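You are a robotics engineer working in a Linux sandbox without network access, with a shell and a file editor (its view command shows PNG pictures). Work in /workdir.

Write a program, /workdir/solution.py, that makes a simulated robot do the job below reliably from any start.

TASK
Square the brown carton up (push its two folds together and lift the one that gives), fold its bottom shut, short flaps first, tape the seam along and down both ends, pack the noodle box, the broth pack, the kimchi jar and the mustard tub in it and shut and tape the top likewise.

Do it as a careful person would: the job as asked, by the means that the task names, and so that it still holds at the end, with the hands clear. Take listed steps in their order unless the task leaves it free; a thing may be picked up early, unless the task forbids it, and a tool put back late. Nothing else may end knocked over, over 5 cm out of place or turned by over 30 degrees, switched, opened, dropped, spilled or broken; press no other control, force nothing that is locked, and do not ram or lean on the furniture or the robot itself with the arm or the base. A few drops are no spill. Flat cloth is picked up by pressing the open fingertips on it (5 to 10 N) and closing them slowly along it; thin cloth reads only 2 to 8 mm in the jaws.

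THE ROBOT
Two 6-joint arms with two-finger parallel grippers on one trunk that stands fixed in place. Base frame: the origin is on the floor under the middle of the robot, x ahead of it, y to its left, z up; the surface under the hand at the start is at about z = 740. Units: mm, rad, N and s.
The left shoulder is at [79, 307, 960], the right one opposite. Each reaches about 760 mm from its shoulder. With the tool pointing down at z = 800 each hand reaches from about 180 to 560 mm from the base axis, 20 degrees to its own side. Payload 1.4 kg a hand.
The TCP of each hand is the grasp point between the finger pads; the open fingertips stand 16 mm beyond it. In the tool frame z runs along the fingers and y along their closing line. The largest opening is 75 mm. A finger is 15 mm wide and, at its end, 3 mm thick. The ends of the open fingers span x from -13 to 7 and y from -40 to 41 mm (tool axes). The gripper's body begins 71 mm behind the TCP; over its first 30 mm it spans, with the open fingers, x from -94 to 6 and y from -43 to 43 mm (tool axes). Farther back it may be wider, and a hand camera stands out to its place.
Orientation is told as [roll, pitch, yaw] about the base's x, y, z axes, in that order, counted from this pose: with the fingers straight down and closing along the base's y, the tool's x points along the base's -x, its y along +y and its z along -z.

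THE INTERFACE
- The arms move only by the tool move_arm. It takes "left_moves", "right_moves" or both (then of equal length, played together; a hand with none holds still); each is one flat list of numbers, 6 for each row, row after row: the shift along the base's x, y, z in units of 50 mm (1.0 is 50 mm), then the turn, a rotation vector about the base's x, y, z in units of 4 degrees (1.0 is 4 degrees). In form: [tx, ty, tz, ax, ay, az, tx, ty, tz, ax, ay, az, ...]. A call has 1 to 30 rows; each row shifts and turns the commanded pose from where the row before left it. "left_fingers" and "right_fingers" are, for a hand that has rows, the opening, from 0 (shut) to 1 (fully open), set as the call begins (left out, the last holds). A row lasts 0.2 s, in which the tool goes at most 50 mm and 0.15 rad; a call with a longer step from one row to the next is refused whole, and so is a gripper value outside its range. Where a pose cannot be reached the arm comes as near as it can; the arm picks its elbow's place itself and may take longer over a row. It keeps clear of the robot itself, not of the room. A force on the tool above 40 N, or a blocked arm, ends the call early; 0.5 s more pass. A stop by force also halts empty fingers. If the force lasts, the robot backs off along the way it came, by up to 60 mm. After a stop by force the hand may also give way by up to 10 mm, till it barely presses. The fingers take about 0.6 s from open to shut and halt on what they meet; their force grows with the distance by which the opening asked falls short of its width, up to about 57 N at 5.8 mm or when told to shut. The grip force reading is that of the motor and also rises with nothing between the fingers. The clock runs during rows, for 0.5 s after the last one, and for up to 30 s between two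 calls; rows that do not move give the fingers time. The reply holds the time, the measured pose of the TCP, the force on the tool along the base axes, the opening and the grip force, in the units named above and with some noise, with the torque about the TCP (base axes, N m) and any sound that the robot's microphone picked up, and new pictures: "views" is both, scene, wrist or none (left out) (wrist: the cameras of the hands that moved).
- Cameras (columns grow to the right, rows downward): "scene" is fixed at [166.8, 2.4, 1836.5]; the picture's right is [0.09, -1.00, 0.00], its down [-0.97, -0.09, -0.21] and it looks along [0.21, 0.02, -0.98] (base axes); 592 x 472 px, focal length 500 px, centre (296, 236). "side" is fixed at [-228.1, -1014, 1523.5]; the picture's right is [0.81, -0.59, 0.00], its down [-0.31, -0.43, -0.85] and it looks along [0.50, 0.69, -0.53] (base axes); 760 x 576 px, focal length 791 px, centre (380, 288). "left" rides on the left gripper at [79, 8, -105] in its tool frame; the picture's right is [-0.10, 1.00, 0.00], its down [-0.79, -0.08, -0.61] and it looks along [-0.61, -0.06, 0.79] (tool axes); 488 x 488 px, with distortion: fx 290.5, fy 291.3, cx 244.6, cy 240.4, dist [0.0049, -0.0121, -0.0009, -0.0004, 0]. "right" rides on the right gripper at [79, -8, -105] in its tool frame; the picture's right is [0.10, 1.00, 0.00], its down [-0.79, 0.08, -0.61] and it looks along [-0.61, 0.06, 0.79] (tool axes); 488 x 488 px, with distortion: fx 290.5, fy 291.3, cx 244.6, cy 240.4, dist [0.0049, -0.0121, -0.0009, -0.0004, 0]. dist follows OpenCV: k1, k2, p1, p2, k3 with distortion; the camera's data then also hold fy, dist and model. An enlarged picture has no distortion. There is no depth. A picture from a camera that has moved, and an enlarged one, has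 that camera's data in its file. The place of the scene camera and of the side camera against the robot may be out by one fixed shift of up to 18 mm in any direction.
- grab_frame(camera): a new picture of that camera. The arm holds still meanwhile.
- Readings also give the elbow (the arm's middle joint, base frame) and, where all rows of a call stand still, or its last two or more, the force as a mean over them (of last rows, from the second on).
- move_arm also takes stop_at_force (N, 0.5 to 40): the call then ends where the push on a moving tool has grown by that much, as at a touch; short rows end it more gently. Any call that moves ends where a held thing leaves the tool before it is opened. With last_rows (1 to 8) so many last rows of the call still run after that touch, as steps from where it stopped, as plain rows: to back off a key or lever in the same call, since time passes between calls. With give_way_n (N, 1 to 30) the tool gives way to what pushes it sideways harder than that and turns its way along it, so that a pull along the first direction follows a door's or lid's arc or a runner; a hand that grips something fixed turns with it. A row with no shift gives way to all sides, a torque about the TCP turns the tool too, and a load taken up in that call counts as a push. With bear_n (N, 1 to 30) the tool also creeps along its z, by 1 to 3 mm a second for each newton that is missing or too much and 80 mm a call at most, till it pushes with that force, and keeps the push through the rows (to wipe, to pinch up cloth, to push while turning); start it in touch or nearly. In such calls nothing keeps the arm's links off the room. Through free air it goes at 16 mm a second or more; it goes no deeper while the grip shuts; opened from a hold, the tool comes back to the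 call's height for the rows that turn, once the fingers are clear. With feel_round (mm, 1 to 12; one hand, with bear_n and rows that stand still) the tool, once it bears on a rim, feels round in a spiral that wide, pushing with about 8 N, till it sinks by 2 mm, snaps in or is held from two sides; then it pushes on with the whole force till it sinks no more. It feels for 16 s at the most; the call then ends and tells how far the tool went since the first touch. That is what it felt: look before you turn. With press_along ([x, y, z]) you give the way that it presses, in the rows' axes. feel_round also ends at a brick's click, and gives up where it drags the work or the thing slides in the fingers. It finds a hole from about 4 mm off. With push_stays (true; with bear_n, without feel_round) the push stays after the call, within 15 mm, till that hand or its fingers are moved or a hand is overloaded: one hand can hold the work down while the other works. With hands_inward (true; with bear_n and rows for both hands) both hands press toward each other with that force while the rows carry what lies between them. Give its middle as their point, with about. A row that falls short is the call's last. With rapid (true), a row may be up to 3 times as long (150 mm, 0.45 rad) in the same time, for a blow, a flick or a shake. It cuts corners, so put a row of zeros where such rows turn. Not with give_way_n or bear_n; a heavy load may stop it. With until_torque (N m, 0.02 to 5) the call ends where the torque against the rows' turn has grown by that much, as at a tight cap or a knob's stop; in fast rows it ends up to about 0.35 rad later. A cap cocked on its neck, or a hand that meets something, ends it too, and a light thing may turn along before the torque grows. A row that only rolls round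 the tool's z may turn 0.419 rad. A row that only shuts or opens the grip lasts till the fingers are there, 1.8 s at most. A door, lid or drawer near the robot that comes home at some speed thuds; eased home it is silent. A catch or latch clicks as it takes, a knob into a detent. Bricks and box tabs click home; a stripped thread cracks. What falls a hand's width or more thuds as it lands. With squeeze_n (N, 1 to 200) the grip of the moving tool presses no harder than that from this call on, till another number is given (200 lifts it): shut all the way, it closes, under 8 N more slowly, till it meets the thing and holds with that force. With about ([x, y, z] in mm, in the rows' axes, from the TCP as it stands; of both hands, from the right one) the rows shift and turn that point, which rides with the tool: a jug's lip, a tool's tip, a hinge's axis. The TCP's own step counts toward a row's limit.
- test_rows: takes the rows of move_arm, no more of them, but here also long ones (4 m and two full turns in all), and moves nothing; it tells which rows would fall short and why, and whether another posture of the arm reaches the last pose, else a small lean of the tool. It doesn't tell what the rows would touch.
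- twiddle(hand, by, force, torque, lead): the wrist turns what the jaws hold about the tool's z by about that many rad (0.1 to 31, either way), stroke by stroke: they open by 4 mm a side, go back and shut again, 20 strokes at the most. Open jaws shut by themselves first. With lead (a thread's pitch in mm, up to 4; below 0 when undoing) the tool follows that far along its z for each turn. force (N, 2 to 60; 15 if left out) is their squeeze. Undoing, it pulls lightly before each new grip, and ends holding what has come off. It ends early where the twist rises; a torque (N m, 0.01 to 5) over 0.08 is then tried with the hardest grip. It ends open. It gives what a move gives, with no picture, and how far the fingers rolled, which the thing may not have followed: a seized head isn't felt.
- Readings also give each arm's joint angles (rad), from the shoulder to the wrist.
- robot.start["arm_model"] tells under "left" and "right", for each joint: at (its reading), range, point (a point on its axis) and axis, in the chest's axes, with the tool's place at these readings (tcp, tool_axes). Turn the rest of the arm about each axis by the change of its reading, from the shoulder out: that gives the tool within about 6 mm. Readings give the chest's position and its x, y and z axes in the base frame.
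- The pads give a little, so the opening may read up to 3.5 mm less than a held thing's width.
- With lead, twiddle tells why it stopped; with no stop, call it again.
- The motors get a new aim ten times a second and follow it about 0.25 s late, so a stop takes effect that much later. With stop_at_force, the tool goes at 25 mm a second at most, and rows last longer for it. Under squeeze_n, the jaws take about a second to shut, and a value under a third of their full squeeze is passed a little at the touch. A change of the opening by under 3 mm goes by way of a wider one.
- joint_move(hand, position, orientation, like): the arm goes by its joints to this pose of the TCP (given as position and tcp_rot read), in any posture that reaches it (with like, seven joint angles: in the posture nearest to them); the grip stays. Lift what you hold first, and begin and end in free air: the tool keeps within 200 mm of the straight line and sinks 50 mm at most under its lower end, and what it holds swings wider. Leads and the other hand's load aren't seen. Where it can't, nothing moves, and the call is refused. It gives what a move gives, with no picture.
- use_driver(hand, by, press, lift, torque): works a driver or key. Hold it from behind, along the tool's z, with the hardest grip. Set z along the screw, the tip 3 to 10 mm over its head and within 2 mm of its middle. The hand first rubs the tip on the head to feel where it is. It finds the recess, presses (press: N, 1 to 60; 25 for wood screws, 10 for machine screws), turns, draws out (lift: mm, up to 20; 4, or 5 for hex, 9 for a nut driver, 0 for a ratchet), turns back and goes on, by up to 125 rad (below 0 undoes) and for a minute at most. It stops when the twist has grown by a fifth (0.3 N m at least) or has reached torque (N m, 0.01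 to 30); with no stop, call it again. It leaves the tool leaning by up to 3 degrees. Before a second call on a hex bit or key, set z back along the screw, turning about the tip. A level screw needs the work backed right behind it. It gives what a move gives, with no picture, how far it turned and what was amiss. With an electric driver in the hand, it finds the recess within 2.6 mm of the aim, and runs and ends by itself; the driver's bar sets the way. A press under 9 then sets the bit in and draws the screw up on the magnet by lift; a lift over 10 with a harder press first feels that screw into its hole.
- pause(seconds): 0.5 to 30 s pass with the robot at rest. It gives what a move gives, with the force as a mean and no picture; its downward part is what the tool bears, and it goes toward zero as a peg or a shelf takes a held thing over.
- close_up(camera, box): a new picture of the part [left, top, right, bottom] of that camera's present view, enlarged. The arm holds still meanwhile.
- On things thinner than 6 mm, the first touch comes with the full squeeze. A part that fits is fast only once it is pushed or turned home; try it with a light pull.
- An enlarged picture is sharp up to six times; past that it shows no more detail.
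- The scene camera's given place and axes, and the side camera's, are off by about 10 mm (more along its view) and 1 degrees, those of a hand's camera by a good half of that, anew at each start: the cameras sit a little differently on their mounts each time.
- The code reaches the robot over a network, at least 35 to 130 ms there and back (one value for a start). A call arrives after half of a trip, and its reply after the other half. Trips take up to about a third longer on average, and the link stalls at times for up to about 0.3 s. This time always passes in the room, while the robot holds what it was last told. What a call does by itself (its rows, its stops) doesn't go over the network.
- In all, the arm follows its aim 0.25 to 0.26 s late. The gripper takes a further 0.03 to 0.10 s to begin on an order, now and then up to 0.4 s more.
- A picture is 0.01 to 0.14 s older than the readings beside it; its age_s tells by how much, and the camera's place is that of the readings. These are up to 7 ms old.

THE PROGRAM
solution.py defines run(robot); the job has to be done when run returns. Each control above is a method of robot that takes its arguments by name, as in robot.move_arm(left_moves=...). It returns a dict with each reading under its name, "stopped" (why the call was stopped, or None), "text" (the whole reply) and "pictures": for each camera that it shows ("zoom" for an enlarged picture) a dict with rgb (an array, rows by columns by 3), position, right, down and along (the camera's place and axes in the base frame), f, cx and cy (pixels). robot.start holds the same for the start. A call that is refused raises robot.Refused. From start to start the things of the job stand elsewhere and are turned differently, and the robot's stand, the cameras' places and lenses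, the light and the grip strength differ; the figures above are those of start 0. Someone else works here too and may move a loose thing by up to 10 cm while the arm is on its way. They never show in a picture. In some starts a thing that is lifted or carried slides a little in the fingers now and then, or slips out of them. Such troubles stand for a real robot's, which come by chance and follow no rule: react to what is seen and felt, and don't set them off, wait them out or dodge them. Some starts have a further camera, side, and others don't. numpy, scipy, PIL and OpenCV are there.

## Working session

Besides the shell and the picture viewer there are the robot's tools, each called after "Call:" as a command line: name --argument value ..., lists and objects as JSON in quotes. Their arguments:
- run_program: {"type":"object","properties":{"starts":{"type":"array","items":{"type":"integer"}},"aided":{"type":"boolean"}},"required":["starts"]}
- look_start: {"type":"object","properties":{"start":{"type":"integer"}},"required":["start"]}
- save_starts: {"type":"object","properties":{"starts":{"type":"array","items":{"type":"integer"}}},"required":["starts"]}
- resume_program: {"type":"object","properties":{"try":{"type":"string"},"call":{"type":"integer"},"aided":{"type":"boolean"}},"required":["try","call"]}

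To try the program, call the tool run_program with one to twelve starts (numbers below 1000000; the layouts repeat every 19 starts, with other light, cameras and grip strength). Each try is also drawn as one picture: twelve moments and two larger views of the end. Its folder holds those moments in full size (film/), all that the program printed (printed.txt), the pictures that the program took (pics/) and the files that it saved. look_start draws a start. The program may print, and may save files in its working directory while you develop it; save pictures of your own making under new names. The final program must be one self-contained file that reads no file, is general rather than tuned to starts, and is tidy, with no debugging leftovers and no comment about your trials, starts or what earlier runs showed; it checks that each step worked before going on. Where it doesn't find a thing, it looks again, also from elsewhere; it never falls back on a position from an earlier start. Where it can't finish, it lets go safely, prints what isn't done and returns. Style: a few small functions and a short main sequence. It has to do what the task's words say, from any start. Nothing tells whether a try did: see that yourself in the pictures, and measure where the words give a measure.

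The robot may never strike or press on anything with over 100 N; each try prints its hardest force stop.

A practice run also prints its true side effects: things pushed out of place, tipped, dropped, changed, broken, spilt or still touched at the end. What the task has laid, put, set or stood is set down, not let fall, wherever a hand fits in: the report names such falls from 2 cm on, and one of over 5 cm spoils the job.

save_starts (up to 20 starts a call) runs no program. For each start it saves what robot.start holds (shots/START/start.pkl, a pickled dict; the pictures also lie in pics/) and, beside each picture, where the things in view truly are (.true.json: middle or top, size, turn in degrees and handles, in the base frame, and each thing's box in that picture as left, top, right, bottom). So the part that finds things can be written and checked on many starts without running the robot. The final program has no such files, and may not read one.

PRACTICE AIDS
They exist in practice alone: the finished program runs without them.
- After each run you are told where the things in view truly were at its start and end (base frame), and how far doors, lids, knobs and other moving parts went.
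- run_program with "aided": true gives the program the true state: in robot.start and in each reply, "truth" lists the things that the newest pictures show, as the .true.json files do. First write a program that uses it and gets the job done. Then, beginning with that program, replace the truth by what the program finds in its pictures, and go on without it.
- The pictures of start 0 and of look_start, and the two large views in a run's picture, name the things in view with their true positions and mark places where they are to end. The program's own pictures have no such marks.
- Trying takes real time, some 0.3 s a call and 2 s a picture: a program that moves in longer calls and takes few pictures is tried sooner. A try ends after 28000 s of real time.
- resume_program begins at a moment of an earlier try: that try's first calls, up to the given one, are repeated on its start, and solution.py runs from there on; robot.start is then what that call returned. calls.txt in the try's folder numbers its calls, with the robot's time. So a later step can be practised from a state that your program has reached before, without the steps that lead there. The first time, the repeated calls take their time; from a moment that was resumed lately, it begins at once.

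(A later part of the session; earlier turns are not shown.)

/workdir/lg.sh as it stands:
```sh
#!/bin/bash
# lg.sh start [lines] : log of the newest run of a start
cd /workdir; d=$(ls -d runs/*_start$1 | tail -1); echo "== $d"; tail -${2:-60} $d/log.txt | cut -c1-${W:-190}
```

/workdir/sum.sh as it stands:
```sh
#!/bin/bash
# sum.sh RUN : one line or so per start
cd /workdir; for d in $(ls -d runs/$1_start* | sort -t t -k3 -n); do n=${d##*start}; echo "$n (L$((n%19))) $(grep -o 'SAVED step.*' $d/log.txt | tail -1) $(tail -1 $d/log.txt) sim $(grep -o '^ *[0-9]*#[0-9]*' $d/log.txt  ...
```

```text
truly, at the start (base frame, mm): brown carton middle [449.0, -106.0, 742.0], turned -99.0 degrees; noodle box middle [390.0, 156.0, 757.0], turned 3.0 degrees; brown carton inside top [400.0, -99.0, 818.0], turned -99.0 degrees; broth pack middle [420.0, 87.0, 772.0], turned 168.0 degrees; kimchi jar middle [580.0, 58.0, 770.0], turned 4.0 degrees; mustard tub middle [569.0, 207.0, 760.0], turned 83.0 degrees; brown carton front bottom flap middle [356.0, -92.0, 742.0], turned to 0.0 degrees (shut 90.0, open 0.0); brown carton left bottom flap middle [365.0, -58.0, 748.0], turned to 0.0 degrees (shut 90.0, open 0.0); brown carton back bottom flap middle [333.0, -240.0, 751.0], turned to 0.0 degrees (shut 90.0, open 0.0); brown carton left wall middle [454.0, -72.0, 748.0], turned to 2.0 degrees (shut 90.0, open 0.0); brown carton right bottom flap middle [331.0, -275.0, 744.0], turned to -0.0 degrees (shut 90.0, open 0.0); tie ring middle [358.0, 485.0, 746.0], turned -45.0 degrees; brown carton back wall middle [425.0, -255.0, 751.0], turned to 178.0 degrees (shut 90.0, open 0.0); brown carton right wall middle [420.0, -289.0, 744.0], turned to 2.0 degrees (shut 90.0, open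 0.0); brown carton left top flap middle [543.0, -86.0, 748.0], turned to 0.0 degrees (shut 90.0, open 0.0); brown carton front top flap middle [541.0, -121.0, 742.0], turned to 0.0 degrees (shut 90.0, open 0.0)
truly, at the end (base frame, mm): brown carton middle [449.0, -110.0, 797.0], turned -40.0 degrees; noodle box middle [415.0, -148.0, 764.0], turned 139.0 degrees; brown carton inside top [399.0, -169.0, 748.0], turned -40.0 degrees; broth pack middle [375.0, -192.0, 777.0], turned 137.0 degrees; kimchi jar middle [410.0, -145.0, 811.0], turned -16.0 degrees; mustard tub middle [377.0, -200.0, 829.0], turned -30.0 degrees; tie ring middle [358.0, 485.0, 746.0], turned -45.0 degrees; red tape gun middle [448.0, -476.0, 769.0], turned -2.0 degrees; kimchi pot middle [165.0, -845.0, 763.0], turned -90.0 degrees; splash pan middle [375.0, 310.0, 749.0], turned -78.0 degrees; pickled radish pot middle [255.0, -845.0, 763.0], turned -90.0 degrees; brown carton back wall middle [354.0, -231.0, 797.0], turned to 92.6 degrees (shut 90.0, open 0.0); brown carton back top flap middle [379.0, -202.0, 853.0], turned to 90.2 degrees (shut 90.0, open 0.0); bean sprout pot middle [345.0, -845.0, 763.0], turned -90.0 degrees
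truly, parts that move: brown carton front bottom flap turns from 90 (shut) to 0 (open) degrees: 0 at the start, 0 to 90.5 on the way, 90 at the end; brown carton left bottom flap turns from 90 (shut) to 0 (open) degrees: 0 at the start, 0 to 158.7 on the way, 89.7 at the end; brown carton back bottom flap turns from 90 (shut) to 0 (open) degrees: 0 at the start, -31.3 to 90.6 on the way, 90 at the end; brown carton left wall turns from 90 (shut) to 0 (open) degrees: 2 at the start, 2 to 135 on the way, 87.4 at the end; brown carton right bottom flap turns from 90 (shut) to 0 (open) degrees: -0 at the start, -0 to 157.9 on the way, 89.7 at the end; brown carton back wall turns from 90 (shut) to 0 (open) degrees: 178 at the start, 45 to 178 on the way, 92.6 at the end; brown carton right wall turns from 90 (shut) to 0 (open) degrees: 2 at the start, 2 to 135 on the way, 87.4 at the end; brown carton left top flap turns from 90 (shut) to 0 (open) degrees: 0 at the start, -1.5 to 152.5 on the way, 91.9 at the end
Mishap: the broth pack is not where it was
Mishap: the broth pack is not where it was

start 109: the program ran to its end; ended at 1469 s after 719 calls; force stops 1, the hardest at 42 N; side effects: none; picture: runs/087_start109/film.png
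truly, at the start (base frame, mm): brown carton middle [421.0, -82.0, 742.0], turned -80.0 degrees; noodle box middle [388.0, 185.0, 757.0], turned -2.0 degrees; brown carton inside top [373.0, -90.0, 818.0], turned -80.0 degrees; broth pack middle [364.0, 107.0, 772.0], turned -45.0 degrees; kimchi jar middle [534.0, 184.0, 770.0], turned -59.0 degrees; mustard tub middle [548.0, 276.0, 760.0], turned -20.0 degrees; brown carton left bottom flap middle [327.0, -62.0, 748.0], turned to 0.0 degrees (shut 90.0, open 0.0); brown carton front bottom flap middle [329.0, -97.0, 742.0], turned to 0.0 degrees (shut 90.0, open 0.0); brown carton left wall middle [416.0, -47.0, 748.0], turned to 2.0 degrees (shut 90.0, open 0.0); brown carton back bottom flap middle [354.0, -245.0, 751.0], turned to 0.0 degrees (shut 90.0, open 0.0); splash pan middle [375.0, 360.0, 749.0], turned -78.0 degrees; brown carton back wall middle [447.0, -229.0, 751.0], turned to 178.0 degrees (shut 90.0, open 0.0); brown carton right bottom flap middle [364.0, -279.0, 744.0], turned to -0.0 degrees (shut 90.0, open 0.0); brown carton right wall middle [453.0, -264.0, 744.0], turned to 2.0 degrees (shut 90.0, open 0.0); brown carton left top flap middle [504.0, -32.0, 748.0], turned to 0.0 degrees (shut 90.0, open 0.0); brown carton front top flap middle [514.0, -66.0, 742.0], turned to 0.0 degrees (shut 90.0, open 0.0)
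truly, at the end (base frame, mm): brown carton middle [457.0, -104.0, 797.0], turned -40.0 degrees; noodle box middle [419.0, -144.0, 764.0], turned -40.0 degrees; brown carton inside top [408.0, -163.0, 748.0], turned -40.0 degrees; broth pack middle [384.0, -188.0, 775.0], turned 140.0 degrees; kimchi jar middle [422.0, -141.0, 811.0], turned -79.0 degrees; tie ring middle [358.0, 535.0, 746.0], turned -45.0 degrees; splash pan middle [375.0, 360.0, 749.0], turned -78.0 degrees; kimchi pot middle [165.0, -795.0, 763.0], turned -90.0 degrees; pickled radish pot middle [255.0, -795.0, 763.0], turned -90.0 degrees; bean sprout pot middle [345.0, -795.0, 763.0], turned -90.0 degrees; brown carton back wall middle [363.0, -225.0, 797.0], turned to 92.0 degrees (shut 90.0, open 0.0); brown carton back top flap middle [387.0, -196.0, 853.0], turned to 90.3 degrees (shut 90.0, open 0.0); cup washer foot middle [535.0, 485.0, 759.0], turned -90.0 degrees; black bean pot middle [165.0, -885.0, 763.0], turned -90.0 degrees; seaweed pot middle [255.0, -885.0, 763.0], turned -90.0 degrees
truly, parts that move: brown carton left bottom flap turns from 90 (shut) to 0 (open) degrees: 0 at the start, -1.5 to 161.7 on the way, 89.7 at the end; brown carton front bottom flap turns from 90 (shut) to 0 (open) degrees: 0 at the start, -12.8 to 90.7 on the way, 90 at the end; brown carton left wall turns from 90 (shut) to 0 (open) degrees: 2 at the start, 2 to 135 on the way, 88 at the end; brown carton back bottom flap turns from 90 (shut) to 0 (open) degrees: 0 at the start, -33.2 to 90.5 on the way, 90 at the end; brown carton back wall turns from 90 (shut) to 0 (open) degrees: 178 at the start, 45 to 178 on the way, 92 at the end; brown carton right bottom flap turns from 90 (shut) to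 0 (open) degrees: -0 at the start, -0 to 159 on the way, 89.7 at the end; brown carton right wall turns from 90 (shut) to 0 (open) degrees: 2 at the start, 2 to 135 on the way, 88 at the end; brown carton left top flap turns from 90 (shut) to 0 (open) degrees: 0 at the start, -1.6 to 152.7 on the way, 93.5 at the end
Mishap: stopped in row 7 (left hand): the held thing left the tool; the commanded pose is now the measured one
Mishap: a short flap would not go in
Mishap: stopped in row 8 (right hand): the held thing left the tool; the commanded pose is now the measured one
Mishap: stopped in row 11 (right hand): the held thing left the tool; the commanded pose is now the measured one
Mishap: row 14 steps farther than a row can; nothing moved
Mishap: the tape gun is not where it was
Mishap: row 14 steps farther than a row can; nothing moved
Mishap: the tape gun is not where it was
Mishap: the tape gun is not where it was

start 110: the program ran to its end; ended at 1075 s after 513 calls; force stops 0; side effects: none; picture: runs/087_start110/film.png
truly, at the start (base frame, mm): brown carton middle [350.0, -75.0, 742.0], turned -90.0 degrees; noodle box middle [262.0, 141.0, 757.0], turned 130.0 degrees; brown carton inside top [300.0, -75.0, 818.0], turned -90.0 degrees; broth pack middle [524.0, 200.0, 772.0], turned -65.0 degrees; kimchi jar middle [439.0, 129.0, 770.0], turned 57.0 degrees; mustard tub middle [421.0, 262.0, 760.0], turned -29.0 degrees; brown carton left wall middle [350.0, -40.0, 748.0], turned to 2.0 degrees (shut 90.0, open 0.0); brown carton front bottom flap middle [256.0, -75.0, 742.0], turned to 0.0 degrees (shut 90.0, open 0.0); brown carton left bottom flap middle [260.0, -40.0, 748.0], turned to 0.0 degrees (shut 90.0, open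 0.0); brown carton back wall middle [350.0, -225.0, 751.0], turned to 178.0 degrees (shut 90.0, open 0.0); brown carton back bottom flap middle [256.0, -225.0, 751.0], turned to 0.0 degrees (shut 90.0, open 0.0); brown carton left top flap middle [440.0, -40.0, 748.0], turned to 0.0 degrees (shut 90.0, open 0.0); brown carton front top flap middle [444.0, -75.0, 742.0], turned to 0.0 degrees (shut 90.0, open 0.0); brown carton right wall middle [350.0, -260.0, 744.0], turned to 2.0 degrees (shut 90.0, open 0.0); tie ring middle [258.0, 535.0, 746.0], turned -45.0 degrees; brown carton back top flap middle [444.0, -225.0, 751.0], turned to 0.0 degrees (shut 90.0, open 0.0)
truly, at the end (base frame, mm): brown carton middle [448.0, -102.0, 797.0], turned -37.0 degrees; noodle box middle [417.0, -146.0, 764.0], turned 141.0 degrees; brown carton inside top [401.0, -163.0, 748.0], turned -37.0 degrees; kimchi jar middle [414.0, -150.0, 811.0], turned 40.0 degrees; mustard tub middle [383.0, -197.0, 827.0], turned 85.0 degrees; tie ring middle [258.0, 535.0, 746.0], turned -45.0 degrees; red tape gun middle [363.0, -449.0, 769.0], turned 7.0 degrees; splash pan middle [275.0, 360.0, 749.0], turned -78.0 degrees; pickled radish pot middle [155.0, -795.0, 763.0], turned -90.0 degrees; bean sprout pot middle [245.0, -795.0, 763.0], turned -90.0 degrees; cup washer foot middle [435.0, 485.0, 759.0], turned -90.0 degrees; kimchi pot middle [65.0, -795.0, 763.0], turned -90.0 degrees; brown carton back wall middle [360.0, -228.0, 797.0], turned to 92.5 degrees (shut 90.0, open 0.0); brown carton back top flap middle [383.0, -197.0, 853.0], turned to 90.3 degrees (shut 90.0, open 0.0); seaweed pot middle [155.0, -885.0, 763.0], turned -90.0 degrees; spinach pot middle [245.0,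 -885.0, 763.0], turned -90.0 degrees
truly, parts that move: brown carton left wall turns from 90 (shut) to 0 (open) degrees: 2 at the start, 2 to 135 on the way, 87.5 at the end; brown carton front bottom flap turns from 90 (shut) to 0 (open) degrees: 0 at the start, 0 to 90.4 on the way, 90 at the end; brown carton left bottom flap turns from 90 (shut) to 0 (open) degrees: 0 at the start, 0 to 157.1 on the way, 89.7 at the end; brown carton back wall turns from 90 (shut) to 0 (open) degrees: 178 at the start, 45 to 178 on the way, 92.5 at the end; brown carton back bottom flap turns from 90 (shut) to 0 (open) degrees: 0 at the start, -34.3 to 90.6 on the way, 90 at the end; brown carton left top flap turns from 90 (shut) to 0 (open) degrees: 0 at the start, 0 to 153.4 on the way, 92.5 at the end; brown carton front top flap turns from 90 (shut) to 0 (open) degrees: 0 at the start, -32.3 to 90.4 on the way, 90.4 at the end; brown carton right wall turns from 90 (shut) to 0 (open) degrees: 2 at the start, 2 to 135 on the way, 87.5 at the end
Mishap: the broth pack is not where it was

start 111: the program ran to its end; ended at 1130 s after 519 calls; force stops 0; side effects: none; picture: runs/087_start111/film.png
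truly, at the start (base frame, mm): brown carton middle [305.0, -181.0, 742.0], turned -86.0 degrees; noodle box middle [423.0, 191.0, 757.0], turned 87.0 degrees; brown carton inside top [256.0, -184.0, 818.0], turned -86.0 degrees; broth pack middle [367.0, 9.0, 772.0], turned 45.0 degrees; kimchi jar middle [210.0, 10.0, 770.0], turned 156.0 degrees; mustard tub middle [519.0, 44.0, 760.0], turned -37.0 degrees; brown carton left wall middle [302.0, -146.0, 748.0], turned to 2.0 degrees (shut 90.0, open 0.0); brown carton front top flap middle [399.0, -173.0, 742.0], turned to 0.0 degrees (shut 90.0, open 0.0); brown carton left top flap middle [392.0, -139.0, 748.0], turned to 0.0 degrees (shut 90.0, open 0.0); brown carton back wall middle [317.0, -330.0, 751.0], turned to 178.0 degrees (shut 90.0, open 0.0); brown carton back top flap middle [410.0, -323.0, 751.0], turned to 0.0 degrees (shut 90.0, open 0.0); brown carton left bottom flap middle [213.0, -153.0, 748.0], turned to 0.0 degrees (shut 90.0, open 0.0); brown carton front bottom flap middle [212.0, -188.0, 742.0], turned to 0.0 degrees (shut 90.0, open 0.0); brown carton right wall middle [320.0, -365.0, 744.0], turned to 2.0 degrees (shut 90.0, open 0.0); brown carton back bottom flap middle [223.0, -337.0, 751.0], turned to 0.0 degrees (shut 90.0, open 0.0); brown carton right bottom flap middle [230.0, -372.0, 744.0], turned to -0.0 degrees (shut 90.0, open 0.0)
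truly, at the end (base frame, mm): brown carton middle [448.0, -101.0, 797.0], turned -37.0 degrees; noodle box middle [413.0, -146.0, 764.0], turned 143.0 degrees; brown carton inside top [401.0, -162.0, 748.0], turned -37.0 degrees; broth pack middle [377.0, -194.0, 775.0], turned -38.0 degrees; kimchi jar middle [415.0, -146.0, 811.0], turned -60.0 degrees; mustard tub middle [380.0, -191.0, 827.0], turned -103.0 degrees; tie ring middle [258.0, 435.0, 746.0], turned -45.0 degrees; red tape gun middle [354.0, -514.0, 769.0], turned 8.0 degrees; splash pan middle [275.0, 260.0, 749.0], turned -78.0 degrees; cup washer foot middle [435.0, 385.0, 759.0], turned -90.0 degrees; brown carton back wall middle [360.0, -227.0, 797.0], turned to 92.6 degrees (shut 90.0, open 0.0); brown carton back top flap middle [383.0, -197.0, 853.0], turned to 90.2 degrees (shut 90.0, open 0.0)
truly, parts that move: brown carton left wall turns from 90 (shut) to 0 (open) degrees: 2 at the start, 2 to 135.1 on the way, 87.4 at the end; brown carton front top flap turns from 90 (shut) to 0 (open) degrees: 0 at the start, -28.7 to 90.4 on the way, 90.4 at the end; brown carton left top flap turns from 90 (shut) to 0 (open) degrees: 0 at the start, -1.2 to 152.4 on the way, 91.9 at the end; brown carton back wall turns from 90 (shut) to 0 (open) degrees: 178 at the start, 45 to 178 on the way, 92.6 at the end; brown carton back top flap turns from 90 (shut) to 0 (open) degrees: 0 at the start, -0.2 to 90.5 on the way, 90.2 at the end; brown carton left bottom flap turns from 90 (shut) to 0 (open) degrees: 0 at the start, 0 to 158.2 on the way, 89.7 at the end; brown carton front bottom flap turns from 90 (shut) to 0 (open) degrees: 0 at the start, 0 to 90.5 on the way, 90 at the end; brown carton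 right wall turns from 90 (shut) to 0 (open) degrees: 2 at the start, 2 to 135.1 on the way, 87.4 at the end
Mishap: the broth pack is not where it was

start 112: the program ran to its end; ended at 1083 s after 526 calls; force stops 1, the hardest at 40 N; side effects: none; picture: runs/087_start112/film.png
truly, at the start (base frame, mm): brown carton middle [261.0, -154.0, 742.0], turned -74.0 degrees; noodle box middle [337.0, 89.0, 757.0], turned 82.0 degrees; brown carton inside top [213.0, -168.0, 818.0], turned -74.0 degrees; broth pack middle [252.0, 158.0, 772.0], turned -115.0 degrees; kimchi jar middle [449.0, 85.0, 770.0], turned -114.0 degrees; mustard tub middle [420.0, 224.0, 760.0], turned 29.0 degrees; brown carton back wall middle [302.0, -298.0, 751.0], turned to 178.0 degrees (shut 90.0, open 0.0); brown carton back top flap middle [392.0, -272.0, 751.0], turned to 0.0 degrees (shut 90.0, open 0.0); brown carton front top flap middle [351.0, -128.0, 742.0], turned to 0.0 degrees (shut 90.0, open 0.0); brown carton right wall middle [312.0, -332.0, 744.0], turned to 2.0 degrees (shut 90.0, open 0.0); brown carton left wall middle [251.0, -120.0, 748.0], turned to 2.0 degrees (shut 90.0, open 0.0); brown carton left top flap middle [337.0, -96.0, 748.0], turned to 0.0 degrees (shut 90.0, open 0.0); brown carton back bottom flap middle [212.0, -324.0, 751.0], turned to 0.0 degrees (shut 90.0, open 0.0); brown carton front bottom flap middle [171.0, -180.0, 742.0], turned to 0.0 degrees (shut 90.0, open 0.0); brown carton right bottom flap middle [225.0, -357.0, 744.0], turned to -0.0 degrees (shut 90.0, open 0.0); brown carton left bottom flap middle [165.0, -145.0, 748.0], turned to 0.0 degrees (shut 90.0, open 0.0)
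truly, at the end (base frame, mm): brown carton middle [431.0, -114.0, 797.0], turned -37.0 degrees; noodle box middle [395.0, -157.0, 764.0], turned 145.0 degrees; brown carton inside top [384.0, -175.0, 748.0], turned -37.0 degrees; kimchi jar middle [396.0, -164.0, 811.0], turned -128.0 degrees; mustard tub middle [362.0, -206.0, 829.0], turned 142.0 degrees; tie ring middle [258.0, 485.0, 746.0], turned -45.0 degrees; red tape gun middle [373.0, -466.0, 769.0], turned 0.0 degrees; splash pan middle [275.0, 310.0, 749.0], turned -78.0 degrees; brown carton back wall middle [343.0, -241.0, 797.0], turned to 92.6 degrees (shut 90.0, open 0.0); cup washer foot middle [435.0, 435.0, 759.0], turned -90.0 degrees; brown carton back top flap middle [366.0, -210.0, 853.0], turned to 90.0 degrees (shut 90.0, open 0.0); pickled radish pot middle [155.0, -845.0, 763.0], turned -90.0 degrees; bean sprout pot middle [245.0, -845.0, 763.0], turned -90.0 degrees; kimchi pot middle [65.0, -845.0, 763.0], turned -90.0 degrees; brown carton right top flap middle [445.0, -223.0, 849.0], turned to 90.5 degrees (shut 90.0, open 0.0)
truly, parts that move: brown carton back wall turns from 90 (shut) to 0 (open) degrees: 178 at the start, 45 to 178 on the way, 92.6 at the end; brown carton back top flap turns from 90 (shut) to 0 (open) degrees: 0 at the start, -0.1 to 90.4 on the way, 90 at the end; brown carton front top flap turns from 90 (shut) to 0 (open) degrees: 0 at the start, -24.9 to 90.4 on the way, 90.4 at the end; brown carton right wall turns from 90 (shut) to 0 (open) degrees: 2 at the start, 2 to 135 on the way, 87.4 at the end; brown carton left wall turns from 90 (shut) to 0 (open) degrees: 2 at the start, 2 to 135 on the way, 87.4 at the end; brown carton left top flap turns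 from 90 (shut) to 0 (open) degrees: 0 at the start, -1.5 to 152.4 on the way, 91.8 at the end; brown carton back bottom flap turns from 90 (shut) to 0 (open) degrees: 0 at the start, -28.9 to 90.5 on the way, 90 at the end; brown carton front bottom flap turns from 90 (shut) to 0 (open) degrees: 0 at the start, 0 to 90.4 on the way, 90 at the end

start 113: the program ran to its end; ended at 1216 s after 602 calls; force stops 0; side effects: none; picture: runs/087_start113/film.png
truly, at the start (base frame, mm): brown carton middle [286.0, -141.0, 742.0], turned -59.0 degrees; noodle box middle [278.0, 154.0, 757.0], turned 15.0 degrees; brown carton inside top [244.0, -167.0, 818.0], turned -59.0 degrees; broth pack middle [210.0, 42.0, 772.0], turned 109.0 degrees; kimchi jar middle [428.0, 83.0, 770.0], turned 166.0 degrees; mustard tub middle [452.0, 171.0, 760.0], turned -173.0 degrees; brown carton left wall middle [268.0, -111.0, 748.0], turned to 2.0 degrees (shut 90.0, open 0.0); tie ring middle [258.0, 485.0, 746.0], turned -45.0 degrees; brown carton left top flap middle [345.0, -64.0, 748.0], turned to 0.0 degrees (shut 90.0, open 0.0); brown carton front top flap middle [366.0, -92.0, 742.0], turned to 0.0 degrees (shut 90.0, open 0.0); brown carton left bottom flap middle [191.0, -157.0, 748.0], turned to 0.0 degrees (shut 90.0, open 0.0); brown carton front bottom flap middle [206.0, -189.0, 742.0], turned to 0.0 degrees (shut 90.0, open 0.0); brown carton back wall middle [364.0, -269.0, 751.0], turned to 178.0 degrees (shut 90.0, open 0.0); splash pan middle [275.0, 310.0, 749.0], turned -78.0 degrees; brown carton back top flap middle [444.0, -221.0, 751.0], turned to 0.0 degrees (shut 90.0, open 0.0); cup washer foot middle [435.0, 435.0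, 759.0], turned -90.0 degrees
truly, at the end (base frame, mm): brown carton middle [449.0, -98.0, 797.0], turned -35.0 degrees; noodle box middle [420.0, -147.0, 764.0], turned 144.0 degrees; brown carton inside top [405.0, -161.0, 748.0], turned -35.0 degrees; broth pack middle [378.0, -197.0, 775.0], turned 146.0 degrees; kimchi jar middle [420.0, -147.0, 811.0], turned 152.0 degrees; mustard tub middle [390.0, -192.0, 827.0], turned 81.0 degrees; tie ring middle [258.0, 485.0, 746.0], turned -45.0 degrees; red tape gun middle [358.0, -491.0, 769.0], turned 13.0 degrees; splash pan middle [275.0, 310.0, 749.0], turned -78.0 degrees; cup washer foot middle [435.0, 435.0, 759.0], turned -90.0 degrees; brown carton back wall middle [366.0, -227.0, 797.0], turned to 92.5 degrees (shut 90.0, open 0.0); brown carton back top flap middle [388.0, -196.0, 853.0], turned to 90.3 degrees (shut 90.0, open 0.0); pickled radish pot middle [155.0, -845.0, 763.0], turned -90.0 degrees; bean sprout pot middle [245.0, -845.0, 763.0], turned -90.0 degrees; kimchi pot middle [65.0, -845.0, 763.0], turned -90.0 degrees; brown carton right top flap middle [467.0, -207.0, 845.0], turned to 96.5 degrees (shut 90.0, open 0.0)
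truly, parts that move: brown carton left wall turns from 90 (shut) to 0 (open) degrees: 2 at the start, 2 to 135.1 on the way, 87.5 at the end; brown carton left top flap turns from 90 (shut) to 0 (open) degrees: 0 at the start, 0 to 153.8 on the way, 92.7 at the end; brown carton front top flap turns from 90 (shut) to 0 (open) degrees: 0 at the start, -30.7 to 90.5 on the way, 90.4 at the end; brown carton left bottom flap turns from 90 (shut) to 0 (open) degrees: 0 at the start, 0 to 152 on the way, 89.7 at the end; brown carton front bottom flap turns from 90 (shut) to 0 (open) degrees: 0 at the start, 0 to 90.6 on the way, 90 at the end; brown carton back wall turns from 90 (shut) to 0 (open) degrees: 178 at the start, 45 to 178 on the way, 92.5 at the end; brown carton back top flap turns from 90 (shut) to 0 (open) degrees: 0 at the start, -0.5 to 90.5 on the way, 90.3 at the end; brown carton back bottom flap turns from 90 (shut) to 0 (open) degrees: 0 at the start, -32.4 to 90.6 on the way, 90 at the end
Mishap: the tape gun ran off the carton
```

```bash
cd /workdir && cp -r src old/src_087 && ./sum.sh 087 2>&1 | tail -40; ./lg.sh 109 90
```

```text
95 (L0) SAVED step 15 real time 2127 sim 1409#625
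     694#295 pick_up l mustard tub (0.00,[ 0  0 21],R) 875 None FAILED Failed the fingers landed on the mustard tub
101 (L6) SAVED step 15 real time 1848 sim 1147#551
102 (L7) SAVED step 15 real time 1825 sim 1128#531
106 (L11) SAVED step 15 real time 1779 sim 1122#528
107 (L12) SAVED step 15 real time 2010 sim 1345#608
     648#286 pick_up l mustard tub (3.00,[ 0  0 15],R) 875 None FAILED Failed the mustard tub is not where it was
108 (L13) SAVED step 15 real time 1775 sim 1121#525
      34#16 pick_up l broth pack (0.00,[ 0  0 45],R) 875 None FAILED Failed the broth pack is not where it was
109 (L14) SAVED step 15 real time 2111 sim 1469#719
     232#102 fold_short_flaps 187.00 FAILED Failed a short flap would not go in
     693#331 pack broth pack FAILED Failed stopped in row 8 (right hand): the held thing left the tool; the commanded pose is now the measured one
     1063#477 tape 115.50 9 FAILED Failed stopped in row 11 (right hand): the held thing left the tool; the commanded pose is now the measured one
     1106#501 seize ([50  0 27],R) FAILED Refused row 14 steps farther than a row can; nothing moved
     1150#524 seize ([50  0 27],R) FAILED Failed the tape gun is not where it was
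     1194#548 seize ([50  0 27],R) FAILED Refused row 14 steps farther than a row can; nothing moved
     1238#571 seize ([50  0 27],R) FAILED Failed the tape gun is not where it was
110 (L15) SAVED step 15 real time 1732 sim 1076#513
     598#280 pick_up l broth pack (3.00,[ 0  0 39],R) 875 None FAILED Failed the broth pack is not where it was
111 (L16) SAVED step 15 real time 1792 sim 1130#519
     118#48 pick_up l broth pack (0.00,[ 0  0 45],R) 875 None FAILED Failed the broth pack is not where it was
112 (L17) SAVED step 15 real time 1773 sim 1084#526
113 (L18) SAVED step 15 real time 1956 sim 1216#602
     430#204 stick ((0,0,-14.00,50),(0,0,-25.33,50),(0,0,-36.67,50),(0,0,-48.00,50)) [-1 -0 -0] 6 2 FAILED Failed the tape gun ran off the carton
208 (L18) SAVED step 15 real time 1791 sim 1107#539
== runs/087_start109
1134#514 swivel 115.50 F(400,-170,740|145) 9 -> None 
1140#516 find_carton  -> F(397,-159,740|139) h119 misfit 1.4 bT=51
1143#518   wrist red tape F(547,-562,752|74) 0.88  true ([543.0, -556.0, 769.0], 74.0, 0)
1147#520   wrist red tape F(543,-565,745|73) 0.93  true ([543.0, -556.0, 769.0], 74.0, 0)
1149#522   wrist red tape F(543,-565,746|73) 0.95  true ([543.0, -556.0, 769.0], 74.0, 0)
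1150#524   wrist red tape F(548,-549,742|-106) 0.77  true ([543.0, -556.0, 769.0], 74.0, 0)
1150#524 seize ([50  0 27],R) FAILED Failed the tape gun is not where it was
1150#524 lay F(459,-547,740|50) ([50  0 27],R) FAILED Failed the tape gun is not where it was
1150#524 take  FAILED Failed the tape gun is not where it was
1150#524 tape 115.50 9 FAILED Failed the tape gun is not where it was
1160#530 back_off  -> None 
1160#531 find_carton  -> F(397,-159,740|139) h119 misfit 1.4 bT=51
1177#537 swivel 115.50 F(400,-170,740|145) 9 -> None 
1183#539 find_carton  -> F(393,-155,740|139) h119 misfit 1.3 bT=51
1186#541   wrist red tape F(546,-561,752|74) 0.92  true ([543.0, -556.0, 769.0], 74.0, 0)
1190#543   wrist red tape F(543,-564,745|73) 0.96  true ([543.0, -556.0, 769.0], 74.0, 0)
1192#545   wrist red tape F(542,-565,745|73) 0.94  true ([543.0, -556.0, 769.0], 74.0, 0)
1194#547   wrist red tape F(547,-551,742|-107) 0.77  true ([543.0, -556.0, 769.0], 74.0, 0)
1194#548 seize ([50  0 27],R) FAILED Refused row 14 steps farther than a row can; nothing moved
1194#548 lay F(459,-547,740|50) ([50  0 27],R) FAILED Refused row 14 steps farther than a row can; nothing moved
1194#548 take  FAILED Refused row 14 steps farther than a row can; nothing moved
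1194#548 tape 115.50 9 FAILED Refused row 14 steps farther than a row can; nothing moved
1203#554 back_off  -> None 
1203#555 find_carton  -> F(394,-155,740|139) h119 misfit 1.3 bT=51
1221#561 swivel 115.50 F(400,-170,740|145) 9 -> None 
1227#563 find_carton  -> F(395,-157,740|140) h119 misfit 1.2 bT=51
1230#565   wrist red tape F(546,-562,752|74) 0.91  true ([543.0, -556.0, 769.0], 74.0, 0)
1234#567   wrist red tape F(543,-565,746|73) 0.90  true ([543.0, -556.0, 769.0], 74.0, 0)
1236#569   wrist red tape F(544,-563,746|74) 0.93  true ([543.0, -556.0, 769.0], 74.0, 0)
1238#571   wrist red tape F(548,-548,742|-106) 0.76  true ([543.0, -556.0, 769.0], 74.0, 0)
1238#571 seize ([50  0 27],R) FAILED Failed the tape gun is not where it was
1238#571 lay F(459,-547,740|50) ([50  0 27],R) FAILED Failed the tape gun is not where it was
1238#571 take  FAILED Failed the tape gun is not where it was
1238#571 tape 115.50 9 FAILED Failed the tape gun is not where it was
1247#577 back_off  -> None 
1247#578 find_carton  -> F(395,-157,740|140) h119 misfit 1.2 bT=51
1250#580   wrist red tape F(546,-562,752|74) 0.88  true ([543.0, -556.0, 769.0], 74.0, 0)
1254#582   wrist red tape F(543,-565,745|73) 0.92  true ([543.0, -556.0, 769.0], 74.0, 0)
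1255#584   wrist red tape F(543,-565,746|73) 0.96  true ([543.0, -556.0, 769.0], 74.0, 0)
1257#586   wrist red tape F(548,-549,742|-107) 0.78  true ([543.0, -556.0, 769.0], 74.0, 0)
1257#586 seize ([50  0 27],R) FAILED Failed the tape gun is not where it was
1257#586 lay F(459,-547,740|50) ([50  0 27],R) FAILED Failed the tape gun is not where it was
1257#586 take  FAILED Failed the tape gun is not where it was
1257#586 tape 115.50 9 FAILED Failed the tape gun is not where it was
1266#592 back_off  -> None 
1266#593 find_carton  -> F(395,-157,740|140) h119 misfit 1.2 bT=51
1269#595   wrist red tape F(546,-562,752|74) 0.89  true ([543.0, -556.0, 769.0], 74.0, 0)
1273#597   wrist red tape F(542,-565,745|73) 0.94  true ([543.0, -556.0, 769.0], 74.0, 0)
1274#599   wrist red tape F(542,-565,745|73) 0.94  true ([543.0, -556.0, 769.0], 74.0, 0)
1276#601   wrist red tape F(543,-563,743|74) 0.78  true ([543.0, -556.0, 769.0], 74.0, 0)
1280#603 seize ([50  0 27],R) -> None F(543,-563,743|74) w22.2
1288#608 lay F(459,-547,740|50) ([50  0 27],R) -> None F(459,-547,743|50) w59.8
1290#610   wrist red tape F(464,-550,745|51) 0.96  true ([466.0, -543.0, 769.0], 52.0, 0)
1291#612   wrist red tape F(464,-550,745|51) 0.96  true ([466.0, -543.0, 769.0], 52.0, 0)
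1293#614   wrist red tape F(464,-550,745|51) 0.97  true ([466.0, -543.0, 769.0], 52.0, 0)
1295#616   wrist red tape F(463,-550,744|51) 0.79  true ([466.0, -543.0, 769.0], 52.0, 0)
1298#618 seize ([50  0 27],R) -> None F(463,-550,744|51) w21.8
1300#619 take  -> None F(463,-550,744|51) w21.8
1319#624 hold_both_flaps l F(395,-157,856|140) -> [ -0  -0 -10] 
1323#627 bear r [ 416 -243  884] R [ 0  0 -6] [172  35  66] 6 -> [ 409 -239  871] 
1324#628 gauge [-0 -0 -1] [ 0  0 14] -> None F(395,-157,856|140) roller[4 1 1] at[-62  51  13]
1330#633 bear r [ 363 -306  838] R [2 2 0] [175  36  68] 5 -> [ 375 -277  839] 
1335#637 bear r [ 279 -208  838] R [2 2 0] [175  36  68] 5 -> [ 284 -197  838] 
1336#638 line_up  -> None F(394,-158,856|139) roller[4 1 1] at[ 59 128 -19]
1340#640 bear r [ 499 -250  808] R [-2  2  0] [175  36  68] 6 -> [ 491 -243  805] 
1346#646 stick ((0,0,-48,10),(0,0,-47.00,10),(0,0,-37.50,10),(0,0,-28.00,10)) [1 0 0] 6.50 2 -> None F(394,-158,856|139)
1347#647 gauge [1 0 0] [-124   -0   -0] -> None F(394,-158,856|139) roller[3 4 1] at[-124    1  -10]
1354#652 stick ((-99,0,0,18.00),(-99,0,0,18.00),(-86,0,0,18.00),(-72,0,0,18.00)) [-0 -0 -1] 6.50 2 -> None F(394,-158,856|139)
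1360#656 stick ((-57,0,0,18.00),(-43,0,0,18.00),(-29,0,0,18.29)) [-0 -0 -1] 6.50 1 -> None F(394,-158,856|139)
1363#659 stick ((-15,0,0,22.41),(-1,0,0,26.53),(13,0,0,30.65)) [-0 -0 -1] 6.50 1 -> None F(394,-158,856|139)
1367#662 stick ((27,0,0,34.76),(41,0,0,38.88),(55,0,0,43.00)) [-0 -0 -1] 6.50 1 -> None F(394,-158,856|139)
1373#666 stick ((68,0,0,45.17),(82,0,0,47.50),(97,0,0,50.00)) [-0 -0 -1] 6.50 1 -> None F(394,-158,856|139)
1374#667 gauge [-0 -0 -1] [ 0  0 14] -> None F(394,-158,856|139) roller[-3 -4 -1] at[96  0 14]
1378#670 bear r [289 -69 844] R [ 1 -1  0] [169  31  65] 7 -> [292 -78 844] 
1384#677 stick ((0,0,-14.00,50),(0,0,-25.33,50),(0,0,-36.67,50),(0,0,-48.00,50)) [-1 -0 -0] 6 2 -> None F(394,-158,856|139)
1384#677 down_last_end  -> None F(394,-158,856|139) roller[-3 -4 -1] at[123  -1 -49]
1416#691 put_down  -> None F(463,-550,744|51) w59.8
1419#693 find_carton (,,,) -> F(401,-162,740|139) h119 misfit 1.3 bT=90
1419#693 is_shut  -> True 
1419#693 tape 115.50 9 -> None 
1443#702 ======== SAVED step 14
1448#704   wrist red tape F(464,-547,748|51) 0.96  true ([465.0, -542.0, 769.0], 52.0, 0)
1450#706   wrist red tape F(465,-545,747|51) 0.97  true ([465.0, -542.0, 769.0], 52.0, 0)
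1451#708   wrist red tape F(465,-546,749|51) 0.98  true ([465.0, -542.0, 769.0], 52.0, 0)
1455#710 seize ([25  0 27],R) -> None F(465,-546,748|51) w21.8
1463#715 lay F(445,-469,740|4) -> None F(445,-469,748|4) w59.8
1465#717   wrist red tape F(455,-475,747|5) 1.00  true ([456.0, -471.0, 769.0], 6.0, 0)
1469#719 ======== SAVED step 15
DONE
real time 2111
```

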